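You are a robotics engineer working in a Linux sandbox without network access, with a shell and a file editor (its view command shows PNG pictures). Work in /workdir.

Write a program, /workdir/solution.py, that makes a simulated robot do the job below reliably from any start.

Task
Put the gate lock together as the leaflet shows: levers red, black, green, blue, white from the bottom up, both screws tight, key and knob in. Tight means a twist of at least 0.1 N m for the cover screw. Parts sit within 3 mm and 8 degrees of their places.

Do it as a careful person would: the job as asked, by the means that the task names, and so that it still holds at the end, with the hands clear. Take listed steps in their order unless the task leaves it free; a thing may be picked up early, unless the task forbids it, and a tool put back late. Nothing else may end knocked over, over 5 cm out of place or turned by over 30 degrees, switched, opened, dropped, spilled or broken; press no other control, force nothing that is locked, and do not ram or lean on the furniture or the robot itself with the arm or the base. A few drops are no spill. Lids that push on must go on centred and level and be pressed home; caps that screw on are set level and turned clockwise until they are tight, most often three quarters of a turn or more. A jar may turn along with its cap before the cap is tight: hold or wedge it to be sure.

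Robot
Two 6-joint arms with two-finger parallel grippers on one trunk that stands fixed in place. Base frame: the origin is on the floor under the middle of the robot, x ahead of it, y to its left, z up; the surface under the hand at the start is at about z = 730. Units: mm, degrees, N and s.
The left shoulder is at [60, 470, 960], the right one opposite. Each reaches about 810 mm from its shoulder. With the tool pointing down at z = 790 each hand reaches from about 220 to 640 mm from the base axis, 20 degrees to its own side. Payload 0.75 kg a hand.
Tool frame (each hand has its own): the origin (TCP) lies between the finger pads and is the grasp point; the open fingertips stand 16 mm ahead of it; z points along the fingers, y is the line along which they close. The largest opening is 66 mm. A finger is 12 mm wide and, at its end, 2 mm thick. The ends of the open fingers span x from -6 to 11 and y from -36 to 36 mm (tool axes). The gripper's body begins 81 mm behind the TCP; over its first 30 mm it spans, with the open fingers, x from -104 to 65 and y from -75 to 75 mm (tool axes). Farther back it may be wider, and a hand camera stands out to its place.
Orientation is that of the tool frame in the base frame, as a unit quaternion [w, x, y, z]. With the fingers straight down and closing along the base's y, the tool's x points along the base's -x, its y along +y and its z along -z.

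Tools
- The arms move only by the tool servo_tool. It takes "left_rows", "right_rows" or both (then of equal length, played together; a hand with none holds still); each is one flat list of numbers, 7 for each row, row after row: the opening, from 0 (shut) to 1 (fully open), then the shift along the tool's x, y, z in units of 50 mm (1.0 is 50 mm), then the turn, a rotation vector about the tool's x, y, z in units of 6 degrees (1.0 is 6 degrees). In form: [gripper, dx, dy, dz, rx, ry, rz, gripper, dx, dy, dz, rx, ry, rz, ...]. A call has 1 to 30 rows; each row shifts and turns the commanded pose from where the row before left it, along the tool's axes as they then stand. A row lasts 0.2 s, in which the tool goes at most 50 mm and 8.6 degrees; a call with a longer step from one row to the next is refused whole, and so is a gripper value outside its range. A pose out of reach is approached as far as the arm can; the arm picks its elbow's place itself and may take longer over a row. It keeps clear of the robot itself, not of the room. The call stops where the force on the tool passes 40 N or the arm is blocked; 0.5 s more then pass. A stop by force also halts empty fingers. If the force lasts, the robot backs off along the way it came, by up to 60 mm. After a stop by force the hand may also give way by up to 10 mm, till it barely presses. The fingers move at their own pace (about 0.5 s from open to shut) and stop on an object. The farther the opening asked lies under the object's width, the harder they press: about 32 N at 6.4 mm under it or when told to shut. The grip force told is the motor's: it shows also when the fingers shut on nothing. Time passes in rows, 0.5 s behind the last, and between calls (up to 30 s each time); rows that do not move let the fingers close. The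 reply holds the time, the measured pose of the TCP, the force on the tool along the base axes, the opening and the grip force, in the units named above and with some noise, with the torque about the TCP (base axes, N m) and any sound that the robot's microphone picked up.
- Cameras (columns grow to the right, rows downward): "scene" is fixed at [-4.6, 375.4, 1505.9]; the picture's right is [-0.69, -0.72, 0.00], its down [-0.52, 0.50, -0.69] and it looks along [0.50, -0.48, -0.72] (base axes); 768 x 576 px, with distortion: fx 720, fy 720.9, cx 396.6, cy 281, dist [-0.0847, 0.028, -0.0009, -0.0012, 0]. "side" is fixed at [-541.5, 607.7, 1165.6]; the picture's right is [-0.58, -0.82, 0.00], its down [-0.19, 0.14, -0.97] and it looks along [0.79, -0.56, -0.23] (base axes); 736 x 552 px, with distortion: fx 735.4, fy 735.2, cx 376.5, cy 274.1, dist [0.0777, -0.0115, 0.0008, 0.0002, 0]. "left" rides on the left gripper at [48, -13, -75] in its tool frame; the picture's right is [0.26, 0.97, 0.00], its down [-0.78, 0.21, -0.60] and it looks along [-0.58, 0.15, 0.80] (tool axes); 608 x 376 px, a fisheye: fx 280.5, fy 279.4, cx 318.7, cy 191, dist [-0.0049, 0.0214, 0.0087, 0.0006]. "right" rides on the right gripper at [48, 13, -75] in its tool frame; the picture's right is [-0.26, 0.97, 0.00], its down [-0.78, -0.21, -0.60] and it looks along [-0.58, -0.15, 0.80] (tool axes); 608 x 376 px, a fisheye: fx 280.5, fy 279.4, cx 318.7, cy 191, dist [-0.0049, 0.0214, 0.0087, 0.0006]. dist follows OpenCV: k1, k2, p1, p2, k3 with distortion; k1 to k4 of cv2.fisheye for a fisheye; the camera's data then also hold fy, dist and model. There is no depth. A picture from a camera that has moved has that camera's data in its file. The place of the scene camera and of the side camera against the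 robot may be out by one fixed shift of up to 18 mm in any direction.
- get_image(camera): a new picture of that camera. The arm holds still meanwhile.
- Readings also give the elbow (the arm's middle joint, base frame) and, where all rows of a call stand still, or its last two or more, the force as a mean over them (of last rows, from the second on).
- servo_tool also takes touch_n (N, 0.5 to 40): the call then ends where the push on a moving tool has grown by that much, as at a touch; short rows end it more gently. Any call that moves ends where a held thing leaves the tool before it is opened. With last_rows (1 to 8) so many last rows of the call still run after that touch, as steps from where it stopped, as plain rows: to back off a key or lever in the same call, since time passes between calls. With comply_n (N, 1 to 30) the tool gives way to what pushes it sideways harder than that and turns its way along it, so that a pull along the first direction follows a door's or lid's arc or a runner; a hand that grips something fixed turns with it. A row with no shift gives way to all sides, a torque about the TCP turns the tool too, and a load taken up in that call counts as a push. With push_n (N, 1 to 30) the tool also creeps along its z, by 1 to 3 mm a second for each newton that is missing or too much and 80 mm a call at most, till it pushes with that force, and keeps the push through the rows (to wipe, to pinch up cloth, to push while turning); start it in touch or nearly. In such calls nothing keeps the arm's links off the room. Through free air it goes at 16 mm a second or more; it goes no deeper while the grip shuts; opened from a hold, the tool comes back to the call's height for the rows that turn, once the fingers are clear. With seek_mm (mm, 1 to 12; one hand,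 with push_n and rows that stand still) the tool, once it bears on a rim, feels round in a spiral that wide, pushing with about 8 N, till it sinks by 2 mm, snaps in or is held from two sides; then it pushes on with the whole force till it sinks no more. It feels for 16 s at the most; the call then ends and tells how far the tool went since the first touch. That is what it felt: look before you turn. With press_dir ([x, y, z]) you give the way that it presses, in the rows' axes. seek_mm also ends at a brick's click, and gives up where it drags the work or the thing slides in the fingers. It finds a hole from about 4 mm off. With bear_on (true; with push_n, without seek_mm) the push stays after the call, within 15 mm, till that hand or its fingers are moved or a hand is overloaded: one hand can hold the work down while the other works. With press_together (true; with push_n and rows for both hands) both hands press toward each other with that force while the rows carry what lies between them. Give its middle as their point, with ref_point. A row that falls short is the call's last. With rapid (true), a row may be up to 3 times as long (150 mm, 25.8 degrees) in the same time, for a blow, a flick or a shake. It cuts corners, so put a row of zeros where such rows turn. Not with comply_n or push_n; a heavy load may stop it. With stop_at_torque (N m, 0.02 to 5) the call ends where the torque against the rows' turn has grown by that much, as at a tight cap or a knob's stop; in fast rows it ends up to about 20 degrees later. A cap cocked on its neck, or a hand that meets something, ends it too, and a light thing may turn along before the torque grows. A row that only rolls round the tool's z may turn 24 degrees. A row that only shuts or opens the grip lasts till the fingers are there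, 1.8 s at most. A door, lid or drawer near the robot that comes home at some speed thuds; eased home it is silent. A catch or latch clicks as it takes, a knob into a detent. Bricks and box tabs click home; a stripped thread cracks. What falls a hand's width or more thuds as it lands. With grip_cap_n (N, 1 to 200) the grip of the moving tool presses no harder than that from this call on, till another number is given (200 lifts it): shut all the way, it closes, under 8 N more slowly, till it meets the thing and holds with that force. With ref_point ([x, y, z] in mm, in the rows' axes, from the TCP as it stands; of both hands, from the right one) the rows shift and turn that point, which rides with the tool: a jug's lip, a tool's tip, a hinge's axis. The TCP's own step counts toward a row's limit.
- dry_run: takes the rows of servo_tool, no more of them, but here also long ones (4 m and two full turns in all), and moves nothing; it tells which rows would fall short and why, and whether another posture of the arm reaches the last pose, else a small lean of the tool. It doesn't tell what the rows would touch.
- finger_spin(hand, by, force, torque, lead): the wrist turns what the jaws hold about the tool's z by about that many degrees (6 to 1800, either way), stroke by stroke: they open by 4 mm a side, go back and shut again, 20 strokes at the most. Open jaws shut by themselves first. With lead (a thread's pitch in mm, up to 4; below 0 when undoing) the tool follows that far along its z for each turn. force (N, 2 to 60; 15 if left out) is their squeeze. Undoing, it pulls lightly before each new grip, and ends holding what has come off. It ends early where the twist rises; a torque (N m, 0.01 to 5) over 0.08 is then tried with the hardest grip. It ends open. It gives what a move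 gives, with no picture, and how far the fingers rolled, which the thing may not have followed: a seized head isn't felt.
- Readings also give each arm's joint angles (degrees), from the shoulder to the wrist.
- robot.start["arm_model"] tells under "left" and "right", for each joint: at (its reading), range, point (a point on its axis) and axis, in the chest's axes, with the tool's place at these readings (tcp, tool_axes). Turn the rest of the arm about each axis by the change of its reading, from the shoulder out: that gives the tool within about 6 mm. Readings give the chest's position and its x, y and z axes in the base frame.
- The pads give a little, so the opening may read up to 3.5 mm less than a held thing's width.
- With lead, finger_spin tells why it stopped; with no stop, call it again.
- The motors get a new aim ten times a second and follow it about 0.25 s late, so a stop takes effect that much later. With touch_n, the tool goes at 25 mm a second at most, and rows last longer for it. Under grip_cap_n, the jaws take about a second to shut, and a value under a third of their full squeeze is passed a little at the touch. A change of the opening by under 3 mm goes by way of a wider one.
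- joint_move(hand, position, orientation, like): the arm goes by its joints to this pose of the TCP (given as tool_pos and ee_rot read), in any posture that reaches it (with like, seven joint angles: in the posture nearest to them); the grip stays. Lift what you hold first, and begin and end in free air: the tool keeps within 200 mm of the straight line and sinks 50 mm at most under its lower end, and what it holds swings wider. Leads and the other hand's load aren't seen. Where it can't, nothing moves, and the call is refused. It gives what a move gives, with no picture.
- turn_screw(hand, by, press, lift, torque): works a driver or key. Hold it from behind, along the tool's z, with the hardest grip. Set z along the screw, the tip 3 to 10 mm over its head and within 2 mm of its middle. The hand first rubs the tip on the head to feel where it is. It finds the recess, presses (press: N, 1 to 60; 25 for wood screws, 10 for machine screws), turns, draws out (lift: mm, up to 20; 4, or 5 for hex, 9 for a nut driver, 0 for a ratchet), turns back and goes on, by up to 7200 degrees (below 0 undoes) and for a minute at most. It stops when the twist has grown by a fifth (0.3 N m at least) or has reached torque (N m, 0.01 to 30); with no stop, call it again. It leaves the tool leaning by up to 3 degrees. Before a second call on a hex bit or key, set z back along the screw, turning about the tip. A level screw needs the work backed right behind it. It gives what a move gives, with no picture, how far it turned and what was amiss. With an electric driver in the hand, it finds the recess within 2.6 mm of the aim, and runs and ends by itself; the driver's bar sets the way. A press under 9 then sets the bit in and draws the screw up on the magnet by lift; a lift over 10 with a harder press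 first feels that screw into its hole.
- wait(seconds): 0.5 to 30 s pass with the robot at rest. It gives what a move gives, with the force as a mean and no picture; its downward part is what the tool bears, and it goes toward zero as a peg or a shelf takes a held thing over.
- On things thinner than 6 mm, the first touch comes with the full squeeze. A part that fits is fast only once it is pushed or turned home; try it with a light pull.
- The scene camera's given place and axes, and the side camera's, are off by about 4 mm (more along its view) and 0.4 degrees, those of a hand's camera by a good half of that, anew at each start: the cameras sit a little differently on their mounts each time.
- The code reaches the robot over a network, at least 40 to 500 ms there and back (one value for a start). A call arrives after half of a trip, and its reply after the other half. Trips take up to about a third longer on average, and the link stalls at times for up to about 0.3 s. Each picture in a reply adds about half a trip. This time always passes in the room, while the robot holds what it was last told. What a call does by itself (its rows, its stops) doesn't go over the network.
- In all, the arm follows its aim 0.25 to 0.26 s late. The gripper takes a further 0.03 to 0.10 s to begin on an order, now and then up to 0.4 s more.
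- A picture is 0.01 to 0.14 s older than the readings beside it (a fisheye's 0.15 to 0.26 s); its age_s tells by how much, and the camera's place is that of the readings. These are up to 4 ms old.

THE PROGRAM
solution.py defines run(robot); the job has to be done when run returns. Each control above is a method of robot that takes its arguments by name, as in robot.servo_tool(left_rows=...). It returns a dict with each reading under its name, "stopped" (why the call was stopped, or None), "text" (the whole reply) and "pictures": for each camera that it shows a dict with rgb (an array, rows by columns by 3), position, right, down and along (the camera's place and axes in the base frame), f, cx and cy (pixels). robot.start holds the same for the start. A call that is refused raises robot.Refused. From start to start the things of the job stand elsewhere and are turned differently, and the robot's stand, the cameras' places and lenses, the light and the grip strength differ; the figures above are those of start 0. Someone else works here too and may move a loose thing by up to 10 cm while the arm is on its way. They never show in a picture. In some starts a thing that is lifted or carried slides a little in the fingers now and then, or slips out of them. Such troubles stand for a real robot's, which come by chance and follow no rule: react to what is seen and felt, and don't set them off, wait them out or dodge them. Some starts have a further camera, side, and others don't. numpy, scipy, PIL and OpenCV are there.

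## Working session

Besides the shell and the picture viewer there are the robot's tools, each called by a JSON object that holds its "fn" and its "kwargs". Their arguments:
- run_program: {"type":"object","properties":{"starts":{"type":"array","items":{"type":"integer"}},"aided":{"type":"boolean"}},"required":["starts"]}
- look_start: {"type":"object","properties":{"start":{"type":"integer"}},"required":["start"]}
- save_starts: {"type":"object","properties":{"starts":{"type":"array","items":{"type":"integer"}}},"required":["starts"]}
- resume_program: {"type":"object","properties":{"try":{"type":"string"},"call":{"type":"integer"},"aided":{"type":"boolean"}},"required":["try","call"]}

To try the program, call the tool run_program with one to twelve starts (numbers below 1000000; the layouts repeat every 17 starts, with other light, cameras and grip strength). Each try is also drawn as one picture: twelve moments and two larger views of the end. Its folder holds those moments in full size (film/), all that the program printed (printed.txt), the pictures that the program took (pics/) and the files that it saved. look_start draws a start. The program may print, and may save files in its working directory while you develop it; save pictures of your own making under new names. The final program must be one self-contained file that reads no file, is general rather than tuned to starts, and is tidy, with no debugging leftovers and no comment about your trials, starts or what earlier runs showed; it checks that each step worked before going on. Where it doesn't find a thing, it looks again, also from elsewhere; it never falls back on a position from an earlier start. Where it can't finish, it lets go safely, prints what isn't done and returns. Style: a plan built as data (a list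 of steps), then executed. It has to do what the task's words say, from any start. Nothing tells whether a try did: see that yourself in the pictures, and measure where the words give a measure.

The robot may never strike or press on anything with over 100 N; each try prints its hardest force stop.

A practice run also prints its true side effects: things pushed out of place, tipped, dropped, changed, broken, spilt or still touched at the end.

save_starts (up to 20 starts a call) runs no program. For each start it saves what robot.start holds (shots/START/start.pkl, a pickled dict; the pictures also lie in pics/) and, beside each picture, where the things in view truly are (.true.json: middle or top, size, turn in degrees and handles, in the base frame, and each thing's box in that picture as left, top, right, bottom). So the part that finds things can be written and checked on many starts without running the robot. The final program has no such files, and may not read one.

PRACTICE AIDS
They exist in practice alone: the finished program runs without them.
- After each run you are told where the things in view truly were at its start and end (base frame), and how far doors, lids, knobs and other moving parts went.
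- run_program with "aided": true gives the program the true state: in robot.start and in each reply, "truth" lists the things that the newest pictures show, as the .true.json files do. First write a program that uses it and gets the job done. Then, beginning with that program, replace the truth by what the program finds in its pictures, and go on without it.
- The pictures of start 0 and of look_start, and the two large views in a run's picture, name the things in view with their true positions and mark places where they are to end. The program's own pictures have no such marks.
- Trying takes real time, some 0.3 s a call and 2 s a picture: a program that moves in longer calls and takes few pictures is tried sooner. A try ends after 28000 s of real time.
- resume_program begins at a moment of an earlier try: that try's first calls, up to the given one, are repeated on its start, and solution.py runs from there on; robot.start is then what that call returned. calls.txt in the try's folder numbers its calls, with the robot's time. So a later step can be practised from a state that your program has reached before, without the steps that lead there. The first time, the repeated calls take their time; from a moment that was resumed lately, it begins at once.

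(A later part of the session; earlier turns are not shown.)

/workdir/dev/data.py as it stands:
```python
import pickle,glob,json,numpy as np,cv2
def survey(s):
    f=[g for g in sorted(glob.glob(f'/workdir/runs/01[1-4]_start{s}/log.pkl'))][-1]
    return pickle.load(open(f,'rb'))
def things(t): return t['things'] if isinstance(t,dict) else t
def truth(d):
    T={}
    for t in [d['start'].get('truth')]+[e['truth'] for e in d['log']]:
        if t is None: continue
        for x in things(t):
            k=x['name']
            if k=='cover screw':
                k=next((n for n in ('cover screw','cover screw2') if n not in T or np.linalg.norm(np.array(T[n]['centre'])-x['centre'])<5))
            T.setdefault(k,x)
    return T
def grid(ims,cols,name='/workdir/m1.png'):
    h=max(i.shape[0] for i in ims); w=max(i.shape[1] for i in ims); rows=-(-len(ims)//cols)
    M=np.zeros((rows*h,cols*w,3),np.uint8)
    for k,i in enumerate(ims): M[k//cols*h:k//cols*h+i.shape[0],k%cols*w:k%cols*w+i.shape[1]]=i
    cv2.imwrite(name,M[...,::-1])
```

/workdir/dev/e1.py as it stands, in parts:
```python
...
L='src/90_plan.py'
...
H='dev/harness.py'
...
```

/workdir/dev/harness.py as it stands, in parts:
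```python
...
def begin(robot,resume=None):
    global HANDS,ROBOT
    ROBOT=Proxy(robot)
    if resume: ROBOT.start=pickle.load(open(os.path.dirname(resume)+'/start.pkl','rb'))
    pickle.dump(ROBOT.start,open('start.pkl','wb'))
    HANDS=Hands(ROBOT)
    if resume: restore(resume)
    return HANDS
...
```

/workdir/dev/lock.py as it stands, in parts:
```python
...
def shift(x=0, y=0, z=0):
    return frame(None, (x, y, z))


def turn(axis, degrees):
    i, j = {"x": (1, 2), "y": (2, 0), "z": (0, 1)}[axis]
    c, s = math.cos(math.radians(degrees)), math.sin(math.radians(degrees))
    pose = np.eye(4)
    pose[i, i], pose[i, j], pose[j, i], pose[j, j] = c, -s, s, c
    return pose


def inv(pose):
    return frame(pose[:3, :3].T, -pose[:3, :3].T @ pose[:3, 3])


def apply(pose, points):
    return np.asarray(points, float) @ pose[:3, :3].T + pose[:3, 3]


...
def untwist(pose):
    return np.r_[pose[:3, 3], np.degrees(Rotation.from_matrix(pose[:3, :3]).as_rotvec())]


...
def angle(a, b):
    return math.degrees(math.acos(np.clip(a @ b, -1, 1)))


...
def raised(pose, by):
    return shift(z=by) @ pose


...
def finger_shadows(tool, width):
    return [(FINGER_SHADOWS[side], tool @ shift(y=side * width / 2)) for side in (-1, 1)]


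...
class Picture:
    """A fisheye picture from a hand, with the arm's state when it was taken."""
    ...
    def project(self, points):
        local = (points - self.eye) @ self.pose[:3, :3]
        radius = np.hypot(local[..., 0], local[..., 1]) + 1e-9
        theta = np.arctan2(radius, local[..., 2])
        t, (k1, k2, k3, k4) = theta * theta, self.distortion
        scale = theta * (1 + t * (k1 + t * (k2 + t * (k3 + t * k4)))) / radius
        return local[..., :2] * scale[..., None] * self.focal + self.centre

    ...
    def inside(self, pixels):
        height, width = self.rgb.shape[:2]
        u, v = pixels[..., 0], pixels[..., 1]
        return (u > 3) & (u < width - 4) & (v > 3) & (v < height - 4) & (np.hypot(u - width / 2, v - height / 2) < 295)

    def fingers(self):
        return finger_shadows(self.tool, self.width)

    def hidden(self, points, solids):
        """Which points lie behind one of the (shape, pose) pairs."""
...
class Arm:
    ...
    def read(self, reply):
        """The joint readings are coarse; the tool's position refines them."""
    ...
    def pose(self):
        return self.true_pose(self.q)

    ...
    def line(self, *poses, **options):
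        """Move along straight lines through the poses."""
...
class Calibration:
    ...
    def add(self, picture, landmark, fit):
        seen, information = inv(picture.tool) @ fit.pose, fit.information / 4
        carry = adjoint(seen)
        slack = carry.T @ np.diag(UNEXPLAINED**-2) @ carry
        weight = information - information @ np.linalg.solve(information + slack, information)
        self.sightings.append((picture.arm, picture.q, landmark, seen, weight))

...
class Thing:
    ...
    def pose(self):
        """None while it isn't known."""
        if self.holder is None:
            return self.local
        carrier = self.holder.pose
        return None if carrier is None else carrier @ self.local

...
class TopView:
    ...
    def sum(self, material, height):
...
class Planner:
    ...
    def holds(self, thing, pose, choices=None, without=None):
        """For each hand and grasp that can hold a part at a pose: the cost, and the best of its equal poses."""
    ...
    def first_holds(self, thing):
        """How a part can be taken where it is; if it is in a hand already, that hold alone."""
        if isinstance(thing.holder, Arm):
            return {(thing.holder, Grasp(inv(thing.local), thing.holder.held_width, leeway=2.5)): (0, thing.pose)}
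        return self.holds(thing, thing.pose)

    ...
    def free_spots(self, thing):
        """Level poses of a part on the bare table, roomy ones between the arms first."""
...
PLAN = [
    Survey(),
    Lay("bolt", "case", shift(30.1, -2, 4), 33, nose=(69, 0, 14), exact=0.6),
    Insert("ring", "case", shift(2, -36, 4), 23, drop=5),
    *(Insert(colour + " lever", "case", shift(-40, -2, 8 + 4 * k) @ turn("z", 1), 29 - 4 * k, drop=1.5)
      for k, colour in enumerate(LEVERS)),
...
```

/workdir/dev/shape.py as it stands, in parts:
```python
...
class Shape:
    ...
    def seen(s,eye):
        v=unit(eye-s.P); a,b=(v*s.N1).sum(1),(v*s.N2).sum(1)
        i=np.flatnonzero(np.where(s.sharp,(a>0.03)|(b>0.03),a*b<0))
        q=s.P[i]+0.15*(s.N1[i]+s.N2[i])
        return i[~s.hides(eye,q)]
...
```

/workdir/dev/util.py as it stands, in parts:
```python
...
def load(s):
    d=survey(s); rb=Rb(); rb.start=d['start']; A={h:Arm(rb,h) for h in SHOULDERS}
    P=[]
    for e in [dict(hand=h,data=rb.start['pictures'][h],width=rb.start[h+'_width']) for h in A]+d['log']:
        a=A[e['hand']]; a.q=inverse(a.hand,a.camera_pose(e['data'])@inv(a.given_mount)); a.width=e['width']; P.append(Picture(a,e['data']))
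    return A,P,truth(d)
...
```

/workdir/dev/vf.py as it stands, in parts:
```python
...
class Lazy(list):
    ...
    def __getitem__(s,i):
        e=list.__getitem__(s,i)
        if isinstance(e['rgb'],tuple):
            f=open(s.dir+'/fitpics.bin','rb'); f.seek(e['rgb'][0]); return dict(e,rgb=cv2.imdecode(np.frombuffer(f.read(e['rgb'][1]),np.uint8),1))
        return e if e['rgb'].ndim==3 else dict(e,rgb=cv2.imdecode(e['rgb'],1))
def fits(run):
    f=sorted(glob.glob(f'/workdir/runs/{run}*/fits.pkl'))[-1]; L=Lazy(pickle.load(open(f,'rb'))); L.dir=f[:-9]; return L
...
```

View /workdir/runs/046_start55/film.png

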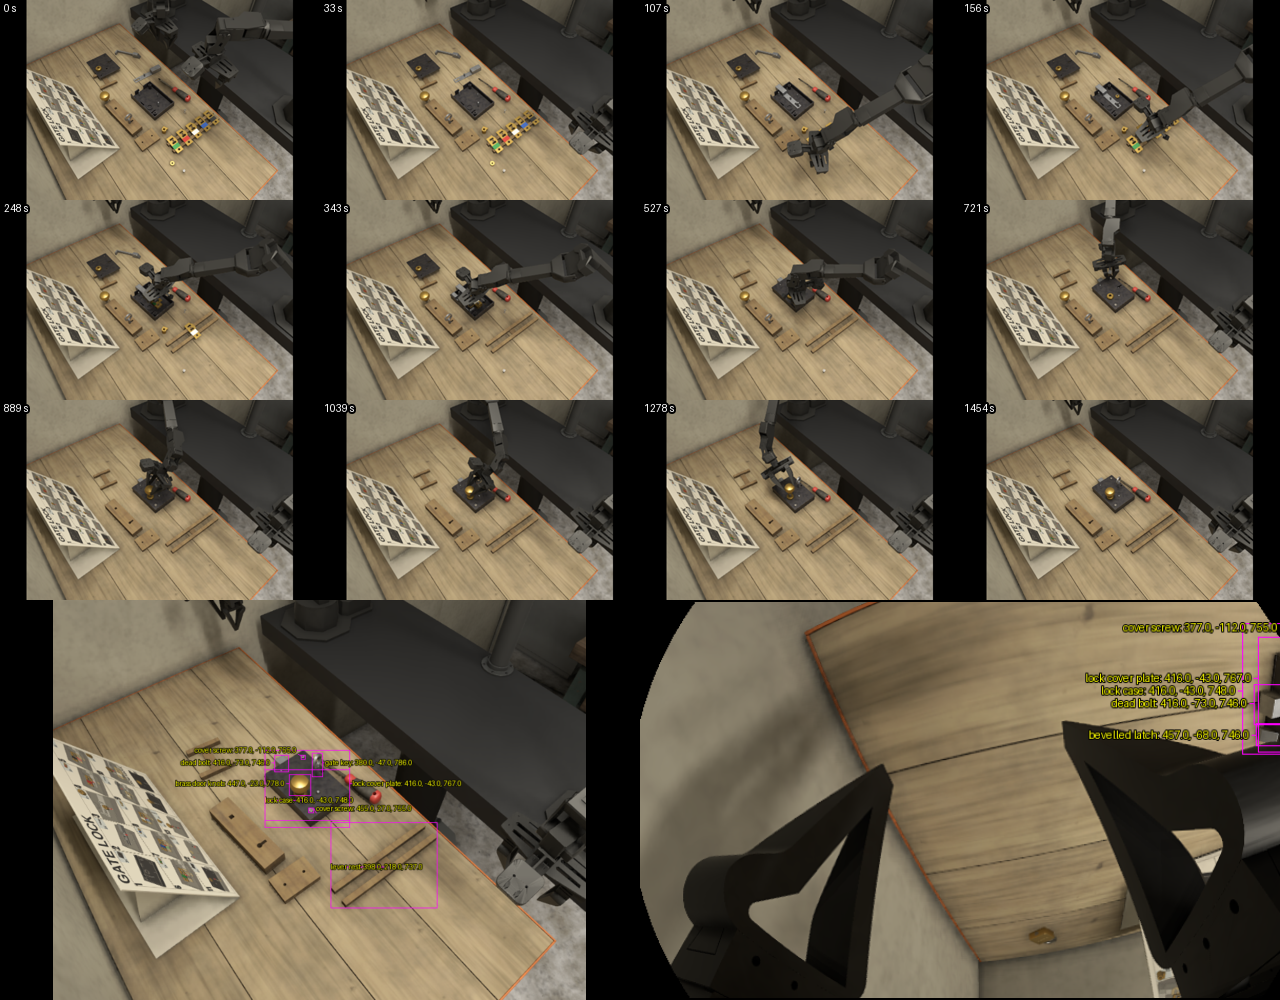

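```bash
cd /workdir/dev; cat util.py | head -60; cat mf.py; cat > sd1.py <<'EOF'
from vf import *
# pictures that show the driver large
D={'046_start55':((320,-9),-82),'046_start53':((319,-235),-99),'046_start57':((289,-106),-91),'046_start60':((314,-137),-94),'046_start58':((287,-65),-89),'046_start52':((250,-108),-95),'045_start34':((295,9),-98)}
out=[]
for run,(c,yaw) in D.items():
    f=glob.glob(f'/workdir/runs/{run}/fits.pkl')[0]; L=fits(run); P=shift(*c,745)@turn('z',yaw); pts=apply(P,[(x,0,0) for x in range(-100,101,20)]); seen=set(); best=[]
    for i in range(len(L)):
        e=list.__getitem__(L,i)
        if e['call'] in seen: continue
        seen.add(e['call']); p=Picture.__new__(Picture); p.pose=e['pose']; p.eye=e['pose'][:3,3]; p.focal=np.array([280.5,279.4]); p.centre=np.array([318.7,191.]); p.distortion=np.array([-0.0049,0.0214,0.0087,0.0006]); p.rgb=np.zeros((376,608,3),np.uint8)
        u=p.project(pts); ok=p.inside(u)&~p.hidden(pts,finger_shadows(e['tool'],e['width']))
        best.append((ok.sum()*np.linalg.norm(np.diff(u,axis=0),axis=1).mean(),i,ok.sum()))
    best.sort(reverse=True); print(run,[(round(a),b,c) for a,b,c in best[:4]]); out.append(L[best[0][1]]['rgb'])
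grid(out[:6],3)
EOF
python3 sd1.py
```

```text
from lock import *
from data import *
import time
np.set_printoptions(precision=2,suppress=True,linewidth=200)
LV={'red':(5.9,-2),'black':(1.4,-7),'green':(4.4,-4),'blue':(2.8,-8),'white':(7.3,-3)}
LVS={c:lever(c,*p) for c,p in LV.items()}
def truth_poses(T):
    out={}
    M={'lock case':('case',CASE,(0,0)),'dead bolt':('bolt',BOLT,(0,0)),'bevelled latch':('latch',LATCH,(0,-6)),'brass ward ring':('ring',RING,(0,0)),
       'brass follower':('follower',FOLLOWER,(-2.7,0)),'lock cover plate':('cover',COVER,(0,0)),'gate key':('key',KEY,(0,0)),'brass door knob':('knob',KNOB,(0,0)),
       'cover screw':('screw1',SCREW,(0,0)),'cover screw2':('screw2',SCREW,(0,0))}
    for c in LV: M[c+'-marked lock lever']=(c,LVS[c],(27.5,-LV[c][0]/2))
    for k,(n,sh,o) in M.items():
        if k in T:
            t=T[k]; z=t['foot_top_z'][0] if n!='cover' else t['centre'][2]-7
            out[n]=(sh,shift(*t['centre'][:2],z)@turn('z',t['yaw'])@shift(-o[0],-o[1]))
    return out
class Rb: pass
def load(s):
    d=survey(s); rb=Rb(); rb.start=d['start']; A={h:Arm(rb,h) for h in SHOULDERS}
    P=[]
    for e in [dict(hand=h,data=rb.start['pictures'][h],width=rb.start[h+'_width']) for h in A]+d['log']:
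        a=A[e['hand']]; a.q=inverse(a.hand,a.camera_pose(e['data'])@inv(a.given_mount)); a.width=e['width']; P.append(Picture(a,e['data']))
    return A,P,truth(d)
def draw(pic,items,scale=1,crop=None,fingers=True):
    im=cv2.resize(pic.rgb,None,fx=scale,fy=scale,interpolation=cv2.INTER_CUBIC)
    for k,it in enumerate(items):
        sh,T=it[:2]; col=it[2] if len(it)>2 else (0,255,0)
        for u in pic.outline(sh,T,pic.fingers() if fingers else [])[1]:
            x,y=np.round((u+.5)*scale-.5).astype(int); im[y:y+1+(scale>2),x:x+1+(scale>2)]=col
    if crop is not None:
        c,r=crop; x,y=(np.array(c)*scale).astype(int); r=int(r*scale)
        im=cv2.copyMakeBorder(im,r,r,r,r,cv2.BORDER_CONSTANT); x=int(np.clip(x,0,im.shape[1]-2*r)); y=int(np.clip(y,0,im.shape[0]-2*r)); im=im[y:y+2*r,x:x+2*r]
    return im
def loadcal(s):
    A,P,T=load(s); C,L=pickle.load(open('/workdir/dev/cal.pkl','rb'))[s]; TP=truth_poses(T)
    for h,a in A.items(): a.errors,a.mount=C[h]
    for p in P: p.update()
    a=np.array([TP[n][1][:2,3] for n in L]); b=np.array([L[n][:2,3] for n in L])
    ca,cb=a.mean(0),b.mean(0); H=(a-ca).T@(b-cb); th=np.degrees(np.arctan2(H[0,1]-H[1,0],H[0,0]+H[1,1]))
    G=shift(*cb)@turn('z',th)@shift(*-ca)
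    TP={n:(sh,L[n] if n in L else G@T0) for n,(sh,T0) in TP.items()}
    return A,P,T,TP,G
from vf import *
def collect(name,runs='04[3-9]',maxn=26):
    U=[]
    for f in sorted(glob.glob(f'/workdir/runs/{runs}*/fits.pkl')):
        L=Lazy(pickle.load(open(f,'rb'))); last=None; held=0
        for i in range(len(L)):
            e=list.__getitem__(L,i)
            if e['name']!=name or e['call']==last or e['score']<0.5: continue
            last=e['call']; e=L[i]; sg=np.round(e['sigma'],1); sol=[(shp(n),T) for n,T in e['solids'] if shp(n)]
            if tuple(sg)==(1,.4,1,1,2,1):
                held+=1
                if held>1: continue
                U.append(['held',pic(e),e['guess'],e['pivot'],(.7,.4,.7,1,2,1),sol,f,i])
            elif tuple(sg)==(.8,.8,.4,.5,.5,1.5): U.append(['seat',pic(e),e['guess'],e['pivot'],(3,1,.2,.2,.2,1.5),sol,f,i])
            else:
                z=e['fit'][2,3]; z0=730 if abs(z-730)<3 else 744 if abs(z-744)<3 else None
                held=0
                if z0: P=level(e['fit'],z0); U.append(['rest',pic(e),P,P@shift(*shp(name).middle),(2,2,.6,.3,.3,2),sol,f,i])
    return U[:maxn]
def tune(name,build,par,steps=(0.4,0.2),U=None):
    U=U or collect(name); sh=build(**par); X=[]
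    for k,p,P,pv,sg,sol,*_ in U:
        f=Guess(sh,P,pv,sg,sol).search([p]); X.append(untwist(inv(pv)@f.pose@inv(P)@pv))
    def ev(par,keep=False):
        sh=build(**par); F=[Guess(sh,P,pv,sg,sol).refine([p],x,(2,2)) for (k,p,P,pv,sg,sol,*_),x in zip(U,X)]
        if keep: X[:]=[untwist(inv(u[3])@f.pose@inv(u[2])@u[3]) for u,f in zip(U,F)]
        return np.mean([f.score for f in F])
    def drift(par):
        sh=build(**par); D=[]
        for (k,p,P,pv,sg,sol,*_),x in zip(U,X):
            f=Guess(sh,P,pv,(4,4,4,3,3,3),sol).refine([p],x,(3,2,2,2)); c=apply(P,sh.middle); D.append((apply(f.pose,sh.middle)-apply(Guess(sh,P,pv,sg).moved(x),sh.middle))@unit(c-p.eye))
        return np.mean(D).round(2),np.std(D).round(2)
    best=ev(par); print(name,len(U),[sum(u[0]==k for u in U) for k in('held','seat','rest')],round(best,3),drift(par),flush=True)
    for st in steps:
        for k in par:
            for d in (st,-st):
                moved=False
                while (s:=ev({**par,k:par[k]+d}))>best+0.0007: par[k]=round(par[k]+d,2); best=ev(par,True); moved=True
                if moved: break
    print(round(best,3),drift(par),par,flush=True)
if __name__=='__main__':
  w=sys.argv[1]
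  if w=='a':
    tune('BOLT',lambda hw,H,x0,x1,tw,th,tx,s0,s1,sw,p0,p1,pw,ph:Shape([(box(x0,x1,-hw,hw,0,H),"steel"),(box(tx,x0,-tw,tw,0,th),"steel"),(box(s0,s1,-sw,sw,0,th),"hole"),(box(p0,p1,-pw,pw,th,ph),"steel")]),
      dict(hw=12.7,H=24.5,x0=22,x1=78,tw=11.8,th=3.5,tx=-78,s0=-75,s1=-47.4,sw=5,p0=-20.8,p1=-15.2,pw=2.8,ph=23.5))
    tune('RING',lambda r,h,ri:Shape([(rod(0,0,r,0,h,20),"brass"),(rod(0,0,ri,0,h,12),"hole")],1.0),dict(r=9.2,h=9,ri=2.75),(0.2,0.1))
  else:
    tune('LATCH',lambda hw,H,x0,x1,n,xb,y0,y1,th,tx,t1,ty,t2:Shape([(prism([(x0,0),(x1,0),(x1,n),(xb,H),(x0,H)],-hw,hw)[...,[0,2,1]],"steel"),(box(tx,x0,y0,y1,0,th),"steel"),(box(tx,t1,ty,y0,0,t2),"steel")]),
      dict(hw=8.75,H=23.5,x0=30,x1=72,n=4,xb=57.6,y0=2,y1=9.4,th=11,tx=-72,t1=-64.5,ty=-21.4,t2=17))
    tune('FOLLOWER',lambda r,h,s,x0,x1,w,z0,z1:Shape([(rod(0,0,r,0,h,24),"brass"),(box(-s,s,-s,s,0,h),"hole"),(box(x0,x1,-w,w,z0,z1),"brass")],1.2),dict(r=10.2,h=24.5,s=4.3,x0=-16.2,x1=-8.4,w=10.5,z0=6.2,z1=16.3),(0.3,0.15))
046_start55 [(219, 168, np.int64(6)), (217, 230, np.int64(9)), (216, 236, np.int64(9)), (212, 148, np.int64(6))]
046_start53 [(216, 192, np.int64(8)), (215, 130, np.int64(6)), (201, 162, np.int64(8)), (200, 142, np.int64(8))]
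046_start57 [(214, 42, np.int64(11)), (158, 52, np.int64(8)), (154, 8, np.int64(5)), (150, 54, np.int64(3))]
046_start60 [(322, 408, np.int64(4)), (257, 410, np.int64(7)), (222, 412, np.int64(6)), (188, 202, np.int64(5))]
046_start58 [(301, 28, np.int64(5)), (285, 24, np.int64(5)), (268, 32, np.int64(5)), (264, 164, np.int64(8))]
046_start52 [(255, 176, np.int64(10)), (247, 4, np.int64(10)), (230, 180, np.int64(10)), (211, 16, np.int64(8))]
045_start34 [(246, 184, np.int64(4)), (214, 186, np.int64(4)), (197, 76, np.int64(6)), (171, 238, np.int64(5))]
```

View /workdir/m1.png

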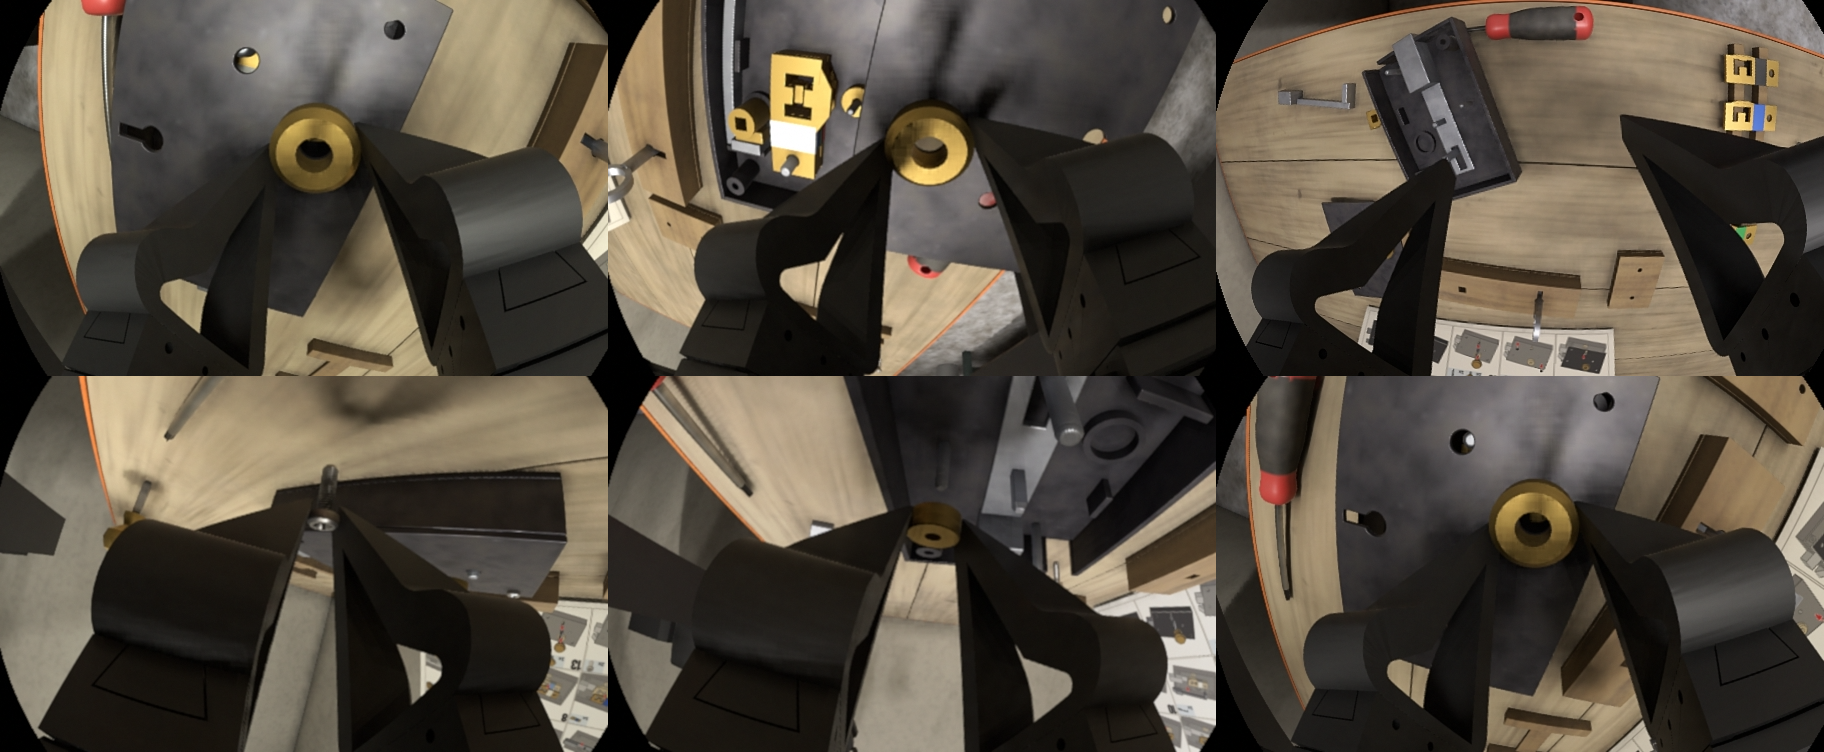

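```bash
cd /workdir/dev; cat > sd2.py <<'EOF'
from util import *
D={0:((295,9),-98),1:((250,-108),-95),2:((319,-235),-99),4:((320,-9),-82),6:((289,-106),-91),7:((287,-65),-89),9:((314,-137),-94),10:((273,-92),-82),11:((306,-95),-82),12:((326,-38),-93),13:((305,-27),-96),14:((311,-45),-94)}
if __name__=='__main__':
  out=[]
  for s in (0,4,7,10,12,14):
    sc,P,G=pickle.load(open(f'sc{s}.pkl','rb')); c,yaw=D[s]; T=G@shift(*c,745.5)@turn('z',yaw); pts=apply(T,[(x,0,0) for x in range(-100,101,20)])
    def q(p):
        u=p.project(pts); return (p.inside(u)&~p.hidden(pts,p.fingers())).sum()*np.linalg.norm(np.diff(u,axis=0),axis=1).mean()
    p=max(P,key=q); e=apply(inv(T),p.eye); roll=np.degrees(np.arctan2(-e[1],e[2]))
    g=np.stack(np.meshgrid(np.arange(-112,112,.25),np.arange(-25,25,.25)),-1); W=apply(T@turn('x',roll),np.insert(g,2,0,axis=2))
    im=cv2.remap(p.rgb,*p.project(W).astype(np.float32).transpose(2,0,1),cv2.INTER_CUBIC)
    for x in range(-110,111,10): cv2.line(im,((x+112)*4,0),((x+112)*4,14 if x%50==0 else 7),(255,255,0),1)
    for y in range(-20,21,5): cv2.line(im,(0,(y+25)*4),(8,(y+25)*4),(255,255,0),1)
    print(s,e); out.append(im)
  grid(out,2)
EOF
python3 sd2.py
```

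```text
0 [ 16.85 -27.84 299.52]
4 [-90.25  67.52 298.49]
7 [-56.65 -12.82 304.64]
10 [-92.78  12.23 296.41]
12 [-124.9    40.62  300.26]
14 [-40.36 -44.12 299.21]
```

View /workdir/m1.png

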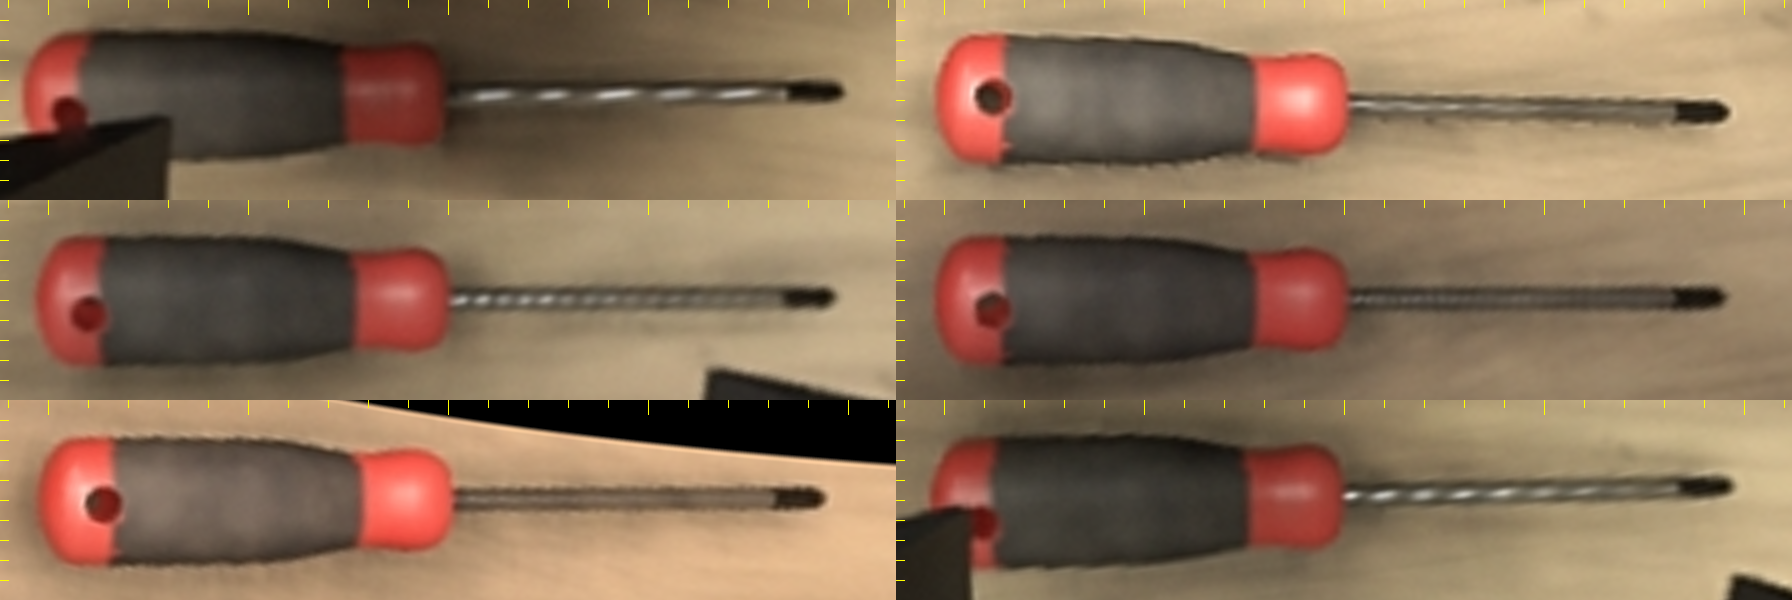

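```bash
cd /workdir/dev; python3 vf.py 046_start57 8p,12p,20p 1; cp ../m1.png ../m2.png; python3 vf.py 046_start54 32p,2,8 1; cat > st.py <<'EOF'
import cv2,numpy as np
a=cv2.imread('/workdir/m2.png');b=cv2.imread('/workdir/m1.png')
w=max(a.shape[1],b.shape[1]); f=lambda x:cv2.copyMakeBorder(x,0,0,0,w-x.shape[1],0)
cv2.imwrite('/workdir/m1.png',np.vstack([f(a),f(b)]))
EOF
python3 st.py
cat > ck.py <<'EOF'
'''load a checkpoint offline'''
import sys,os,pickle,types,glob
def load_ck(run,k):
    os.makedirs('/tmp/ck',exist_ok=True); os.chdir('/tmp/ck')
    g={'__name__':'sol'}; m=types.ModuleType('sol'); sys.modules['sol']=m
    exec(compile(open('/workdir/dev/lock.py').read()+open('/workdir/dev/harness.py').read(),'sol','exec'),m.__dict__)
    d=glob.glob(f'/workdir/runs/{run}*')[0]
    class R: start=pickle.load(open(d+'/start.pkl','rb')); Refused=KeyError
    m.begin(R,f'{d}/ck{k}.pkl'); return m
EOF
python3 - <<'EOF'
from ck import *
m=load_ck('046_start54',5); H=m.HANDS; P=H.planner; T=H.scene.things; t=T['green lever']; np=m.np
goal=m.raised(T['case'].pose@m.PLAN[5].seat,1.5)
s=P.first_holds(t); g=P.holds(t,goal); print(len(s),len(g),len(P.free_spots(t)),H.scene.clutter.bare.mean())
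for (a,gr),(c,_) in list(s.items())[:6]: print('s',a.hand,round(m.angle(gr.pose[:3,2],-m.UP)),gr.width,round(c,1))
for (a,gr),(c,_) in list(g.items())[:6]: print('g',a.hand,round(m.angle(gr.pose[:3,2],-m.UP)),gr.width,round(c,1))
for n,x in T.items(): print(n,None if x.pose is None else m.untwist(x.pose))
EOF
```

```text
20 36 858 0.677887179943101
s left 14 30 1.0
s left 21 30 1.1
s left 28 30 1.3
s left 7 30 1.3
s left 10 30 1.7
s left 20 30 1.8
g right 0 30 1.0
g right 7 30 1.0
g right 10 30 1.1
g right 14 30 1.2
g right 21 30 1.5
g right 20 30 1.5
case [ 400.67 -216.12  730.19    0.27   -0.09  -98.9 ]
red lever [ 404.65 -176.78  738.2     0.31   -0.04  -97.99]
black lever [ 405.2  -176.72  742.24    0.26   -0.1   -98.12]
green lever [499.2   81.39 744.    -0.    -0.   -90.02]
blue lever [342.81  81.22 744.     0.     0.   -89.89]
white lever [394.97  81.26 744.     0.     0.   -89.99]
cover [ 500.96 -498.79  743.05    4.36   -7.46   84.95]
bolt [ 393.57 -245.12  734.11    0.22   -0.12  -98.84]
latch [ 364.58 -592.8   730.      0.      0.    -58.67]
knob [407.39 -39.5  732.01  -0.87  -0.16  30.2 ]
key block [ 543.7  -221.32  730.      0.      0.    101.91]
key [ 533.37 -172.06  736.35   -0.05   -0.08  -77.6 ]
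follower [333.71 -47.14 729.99   0.01   0.03 -54.04]
ring [237.81 -42.65 729.91  -0.     0.02  74.88]
first screw [411.5  162.7  729.99  -0.     0.     0.02]
second screw [ 576.54 -346.53  730.08   -0.     -0.     -0.01]
```

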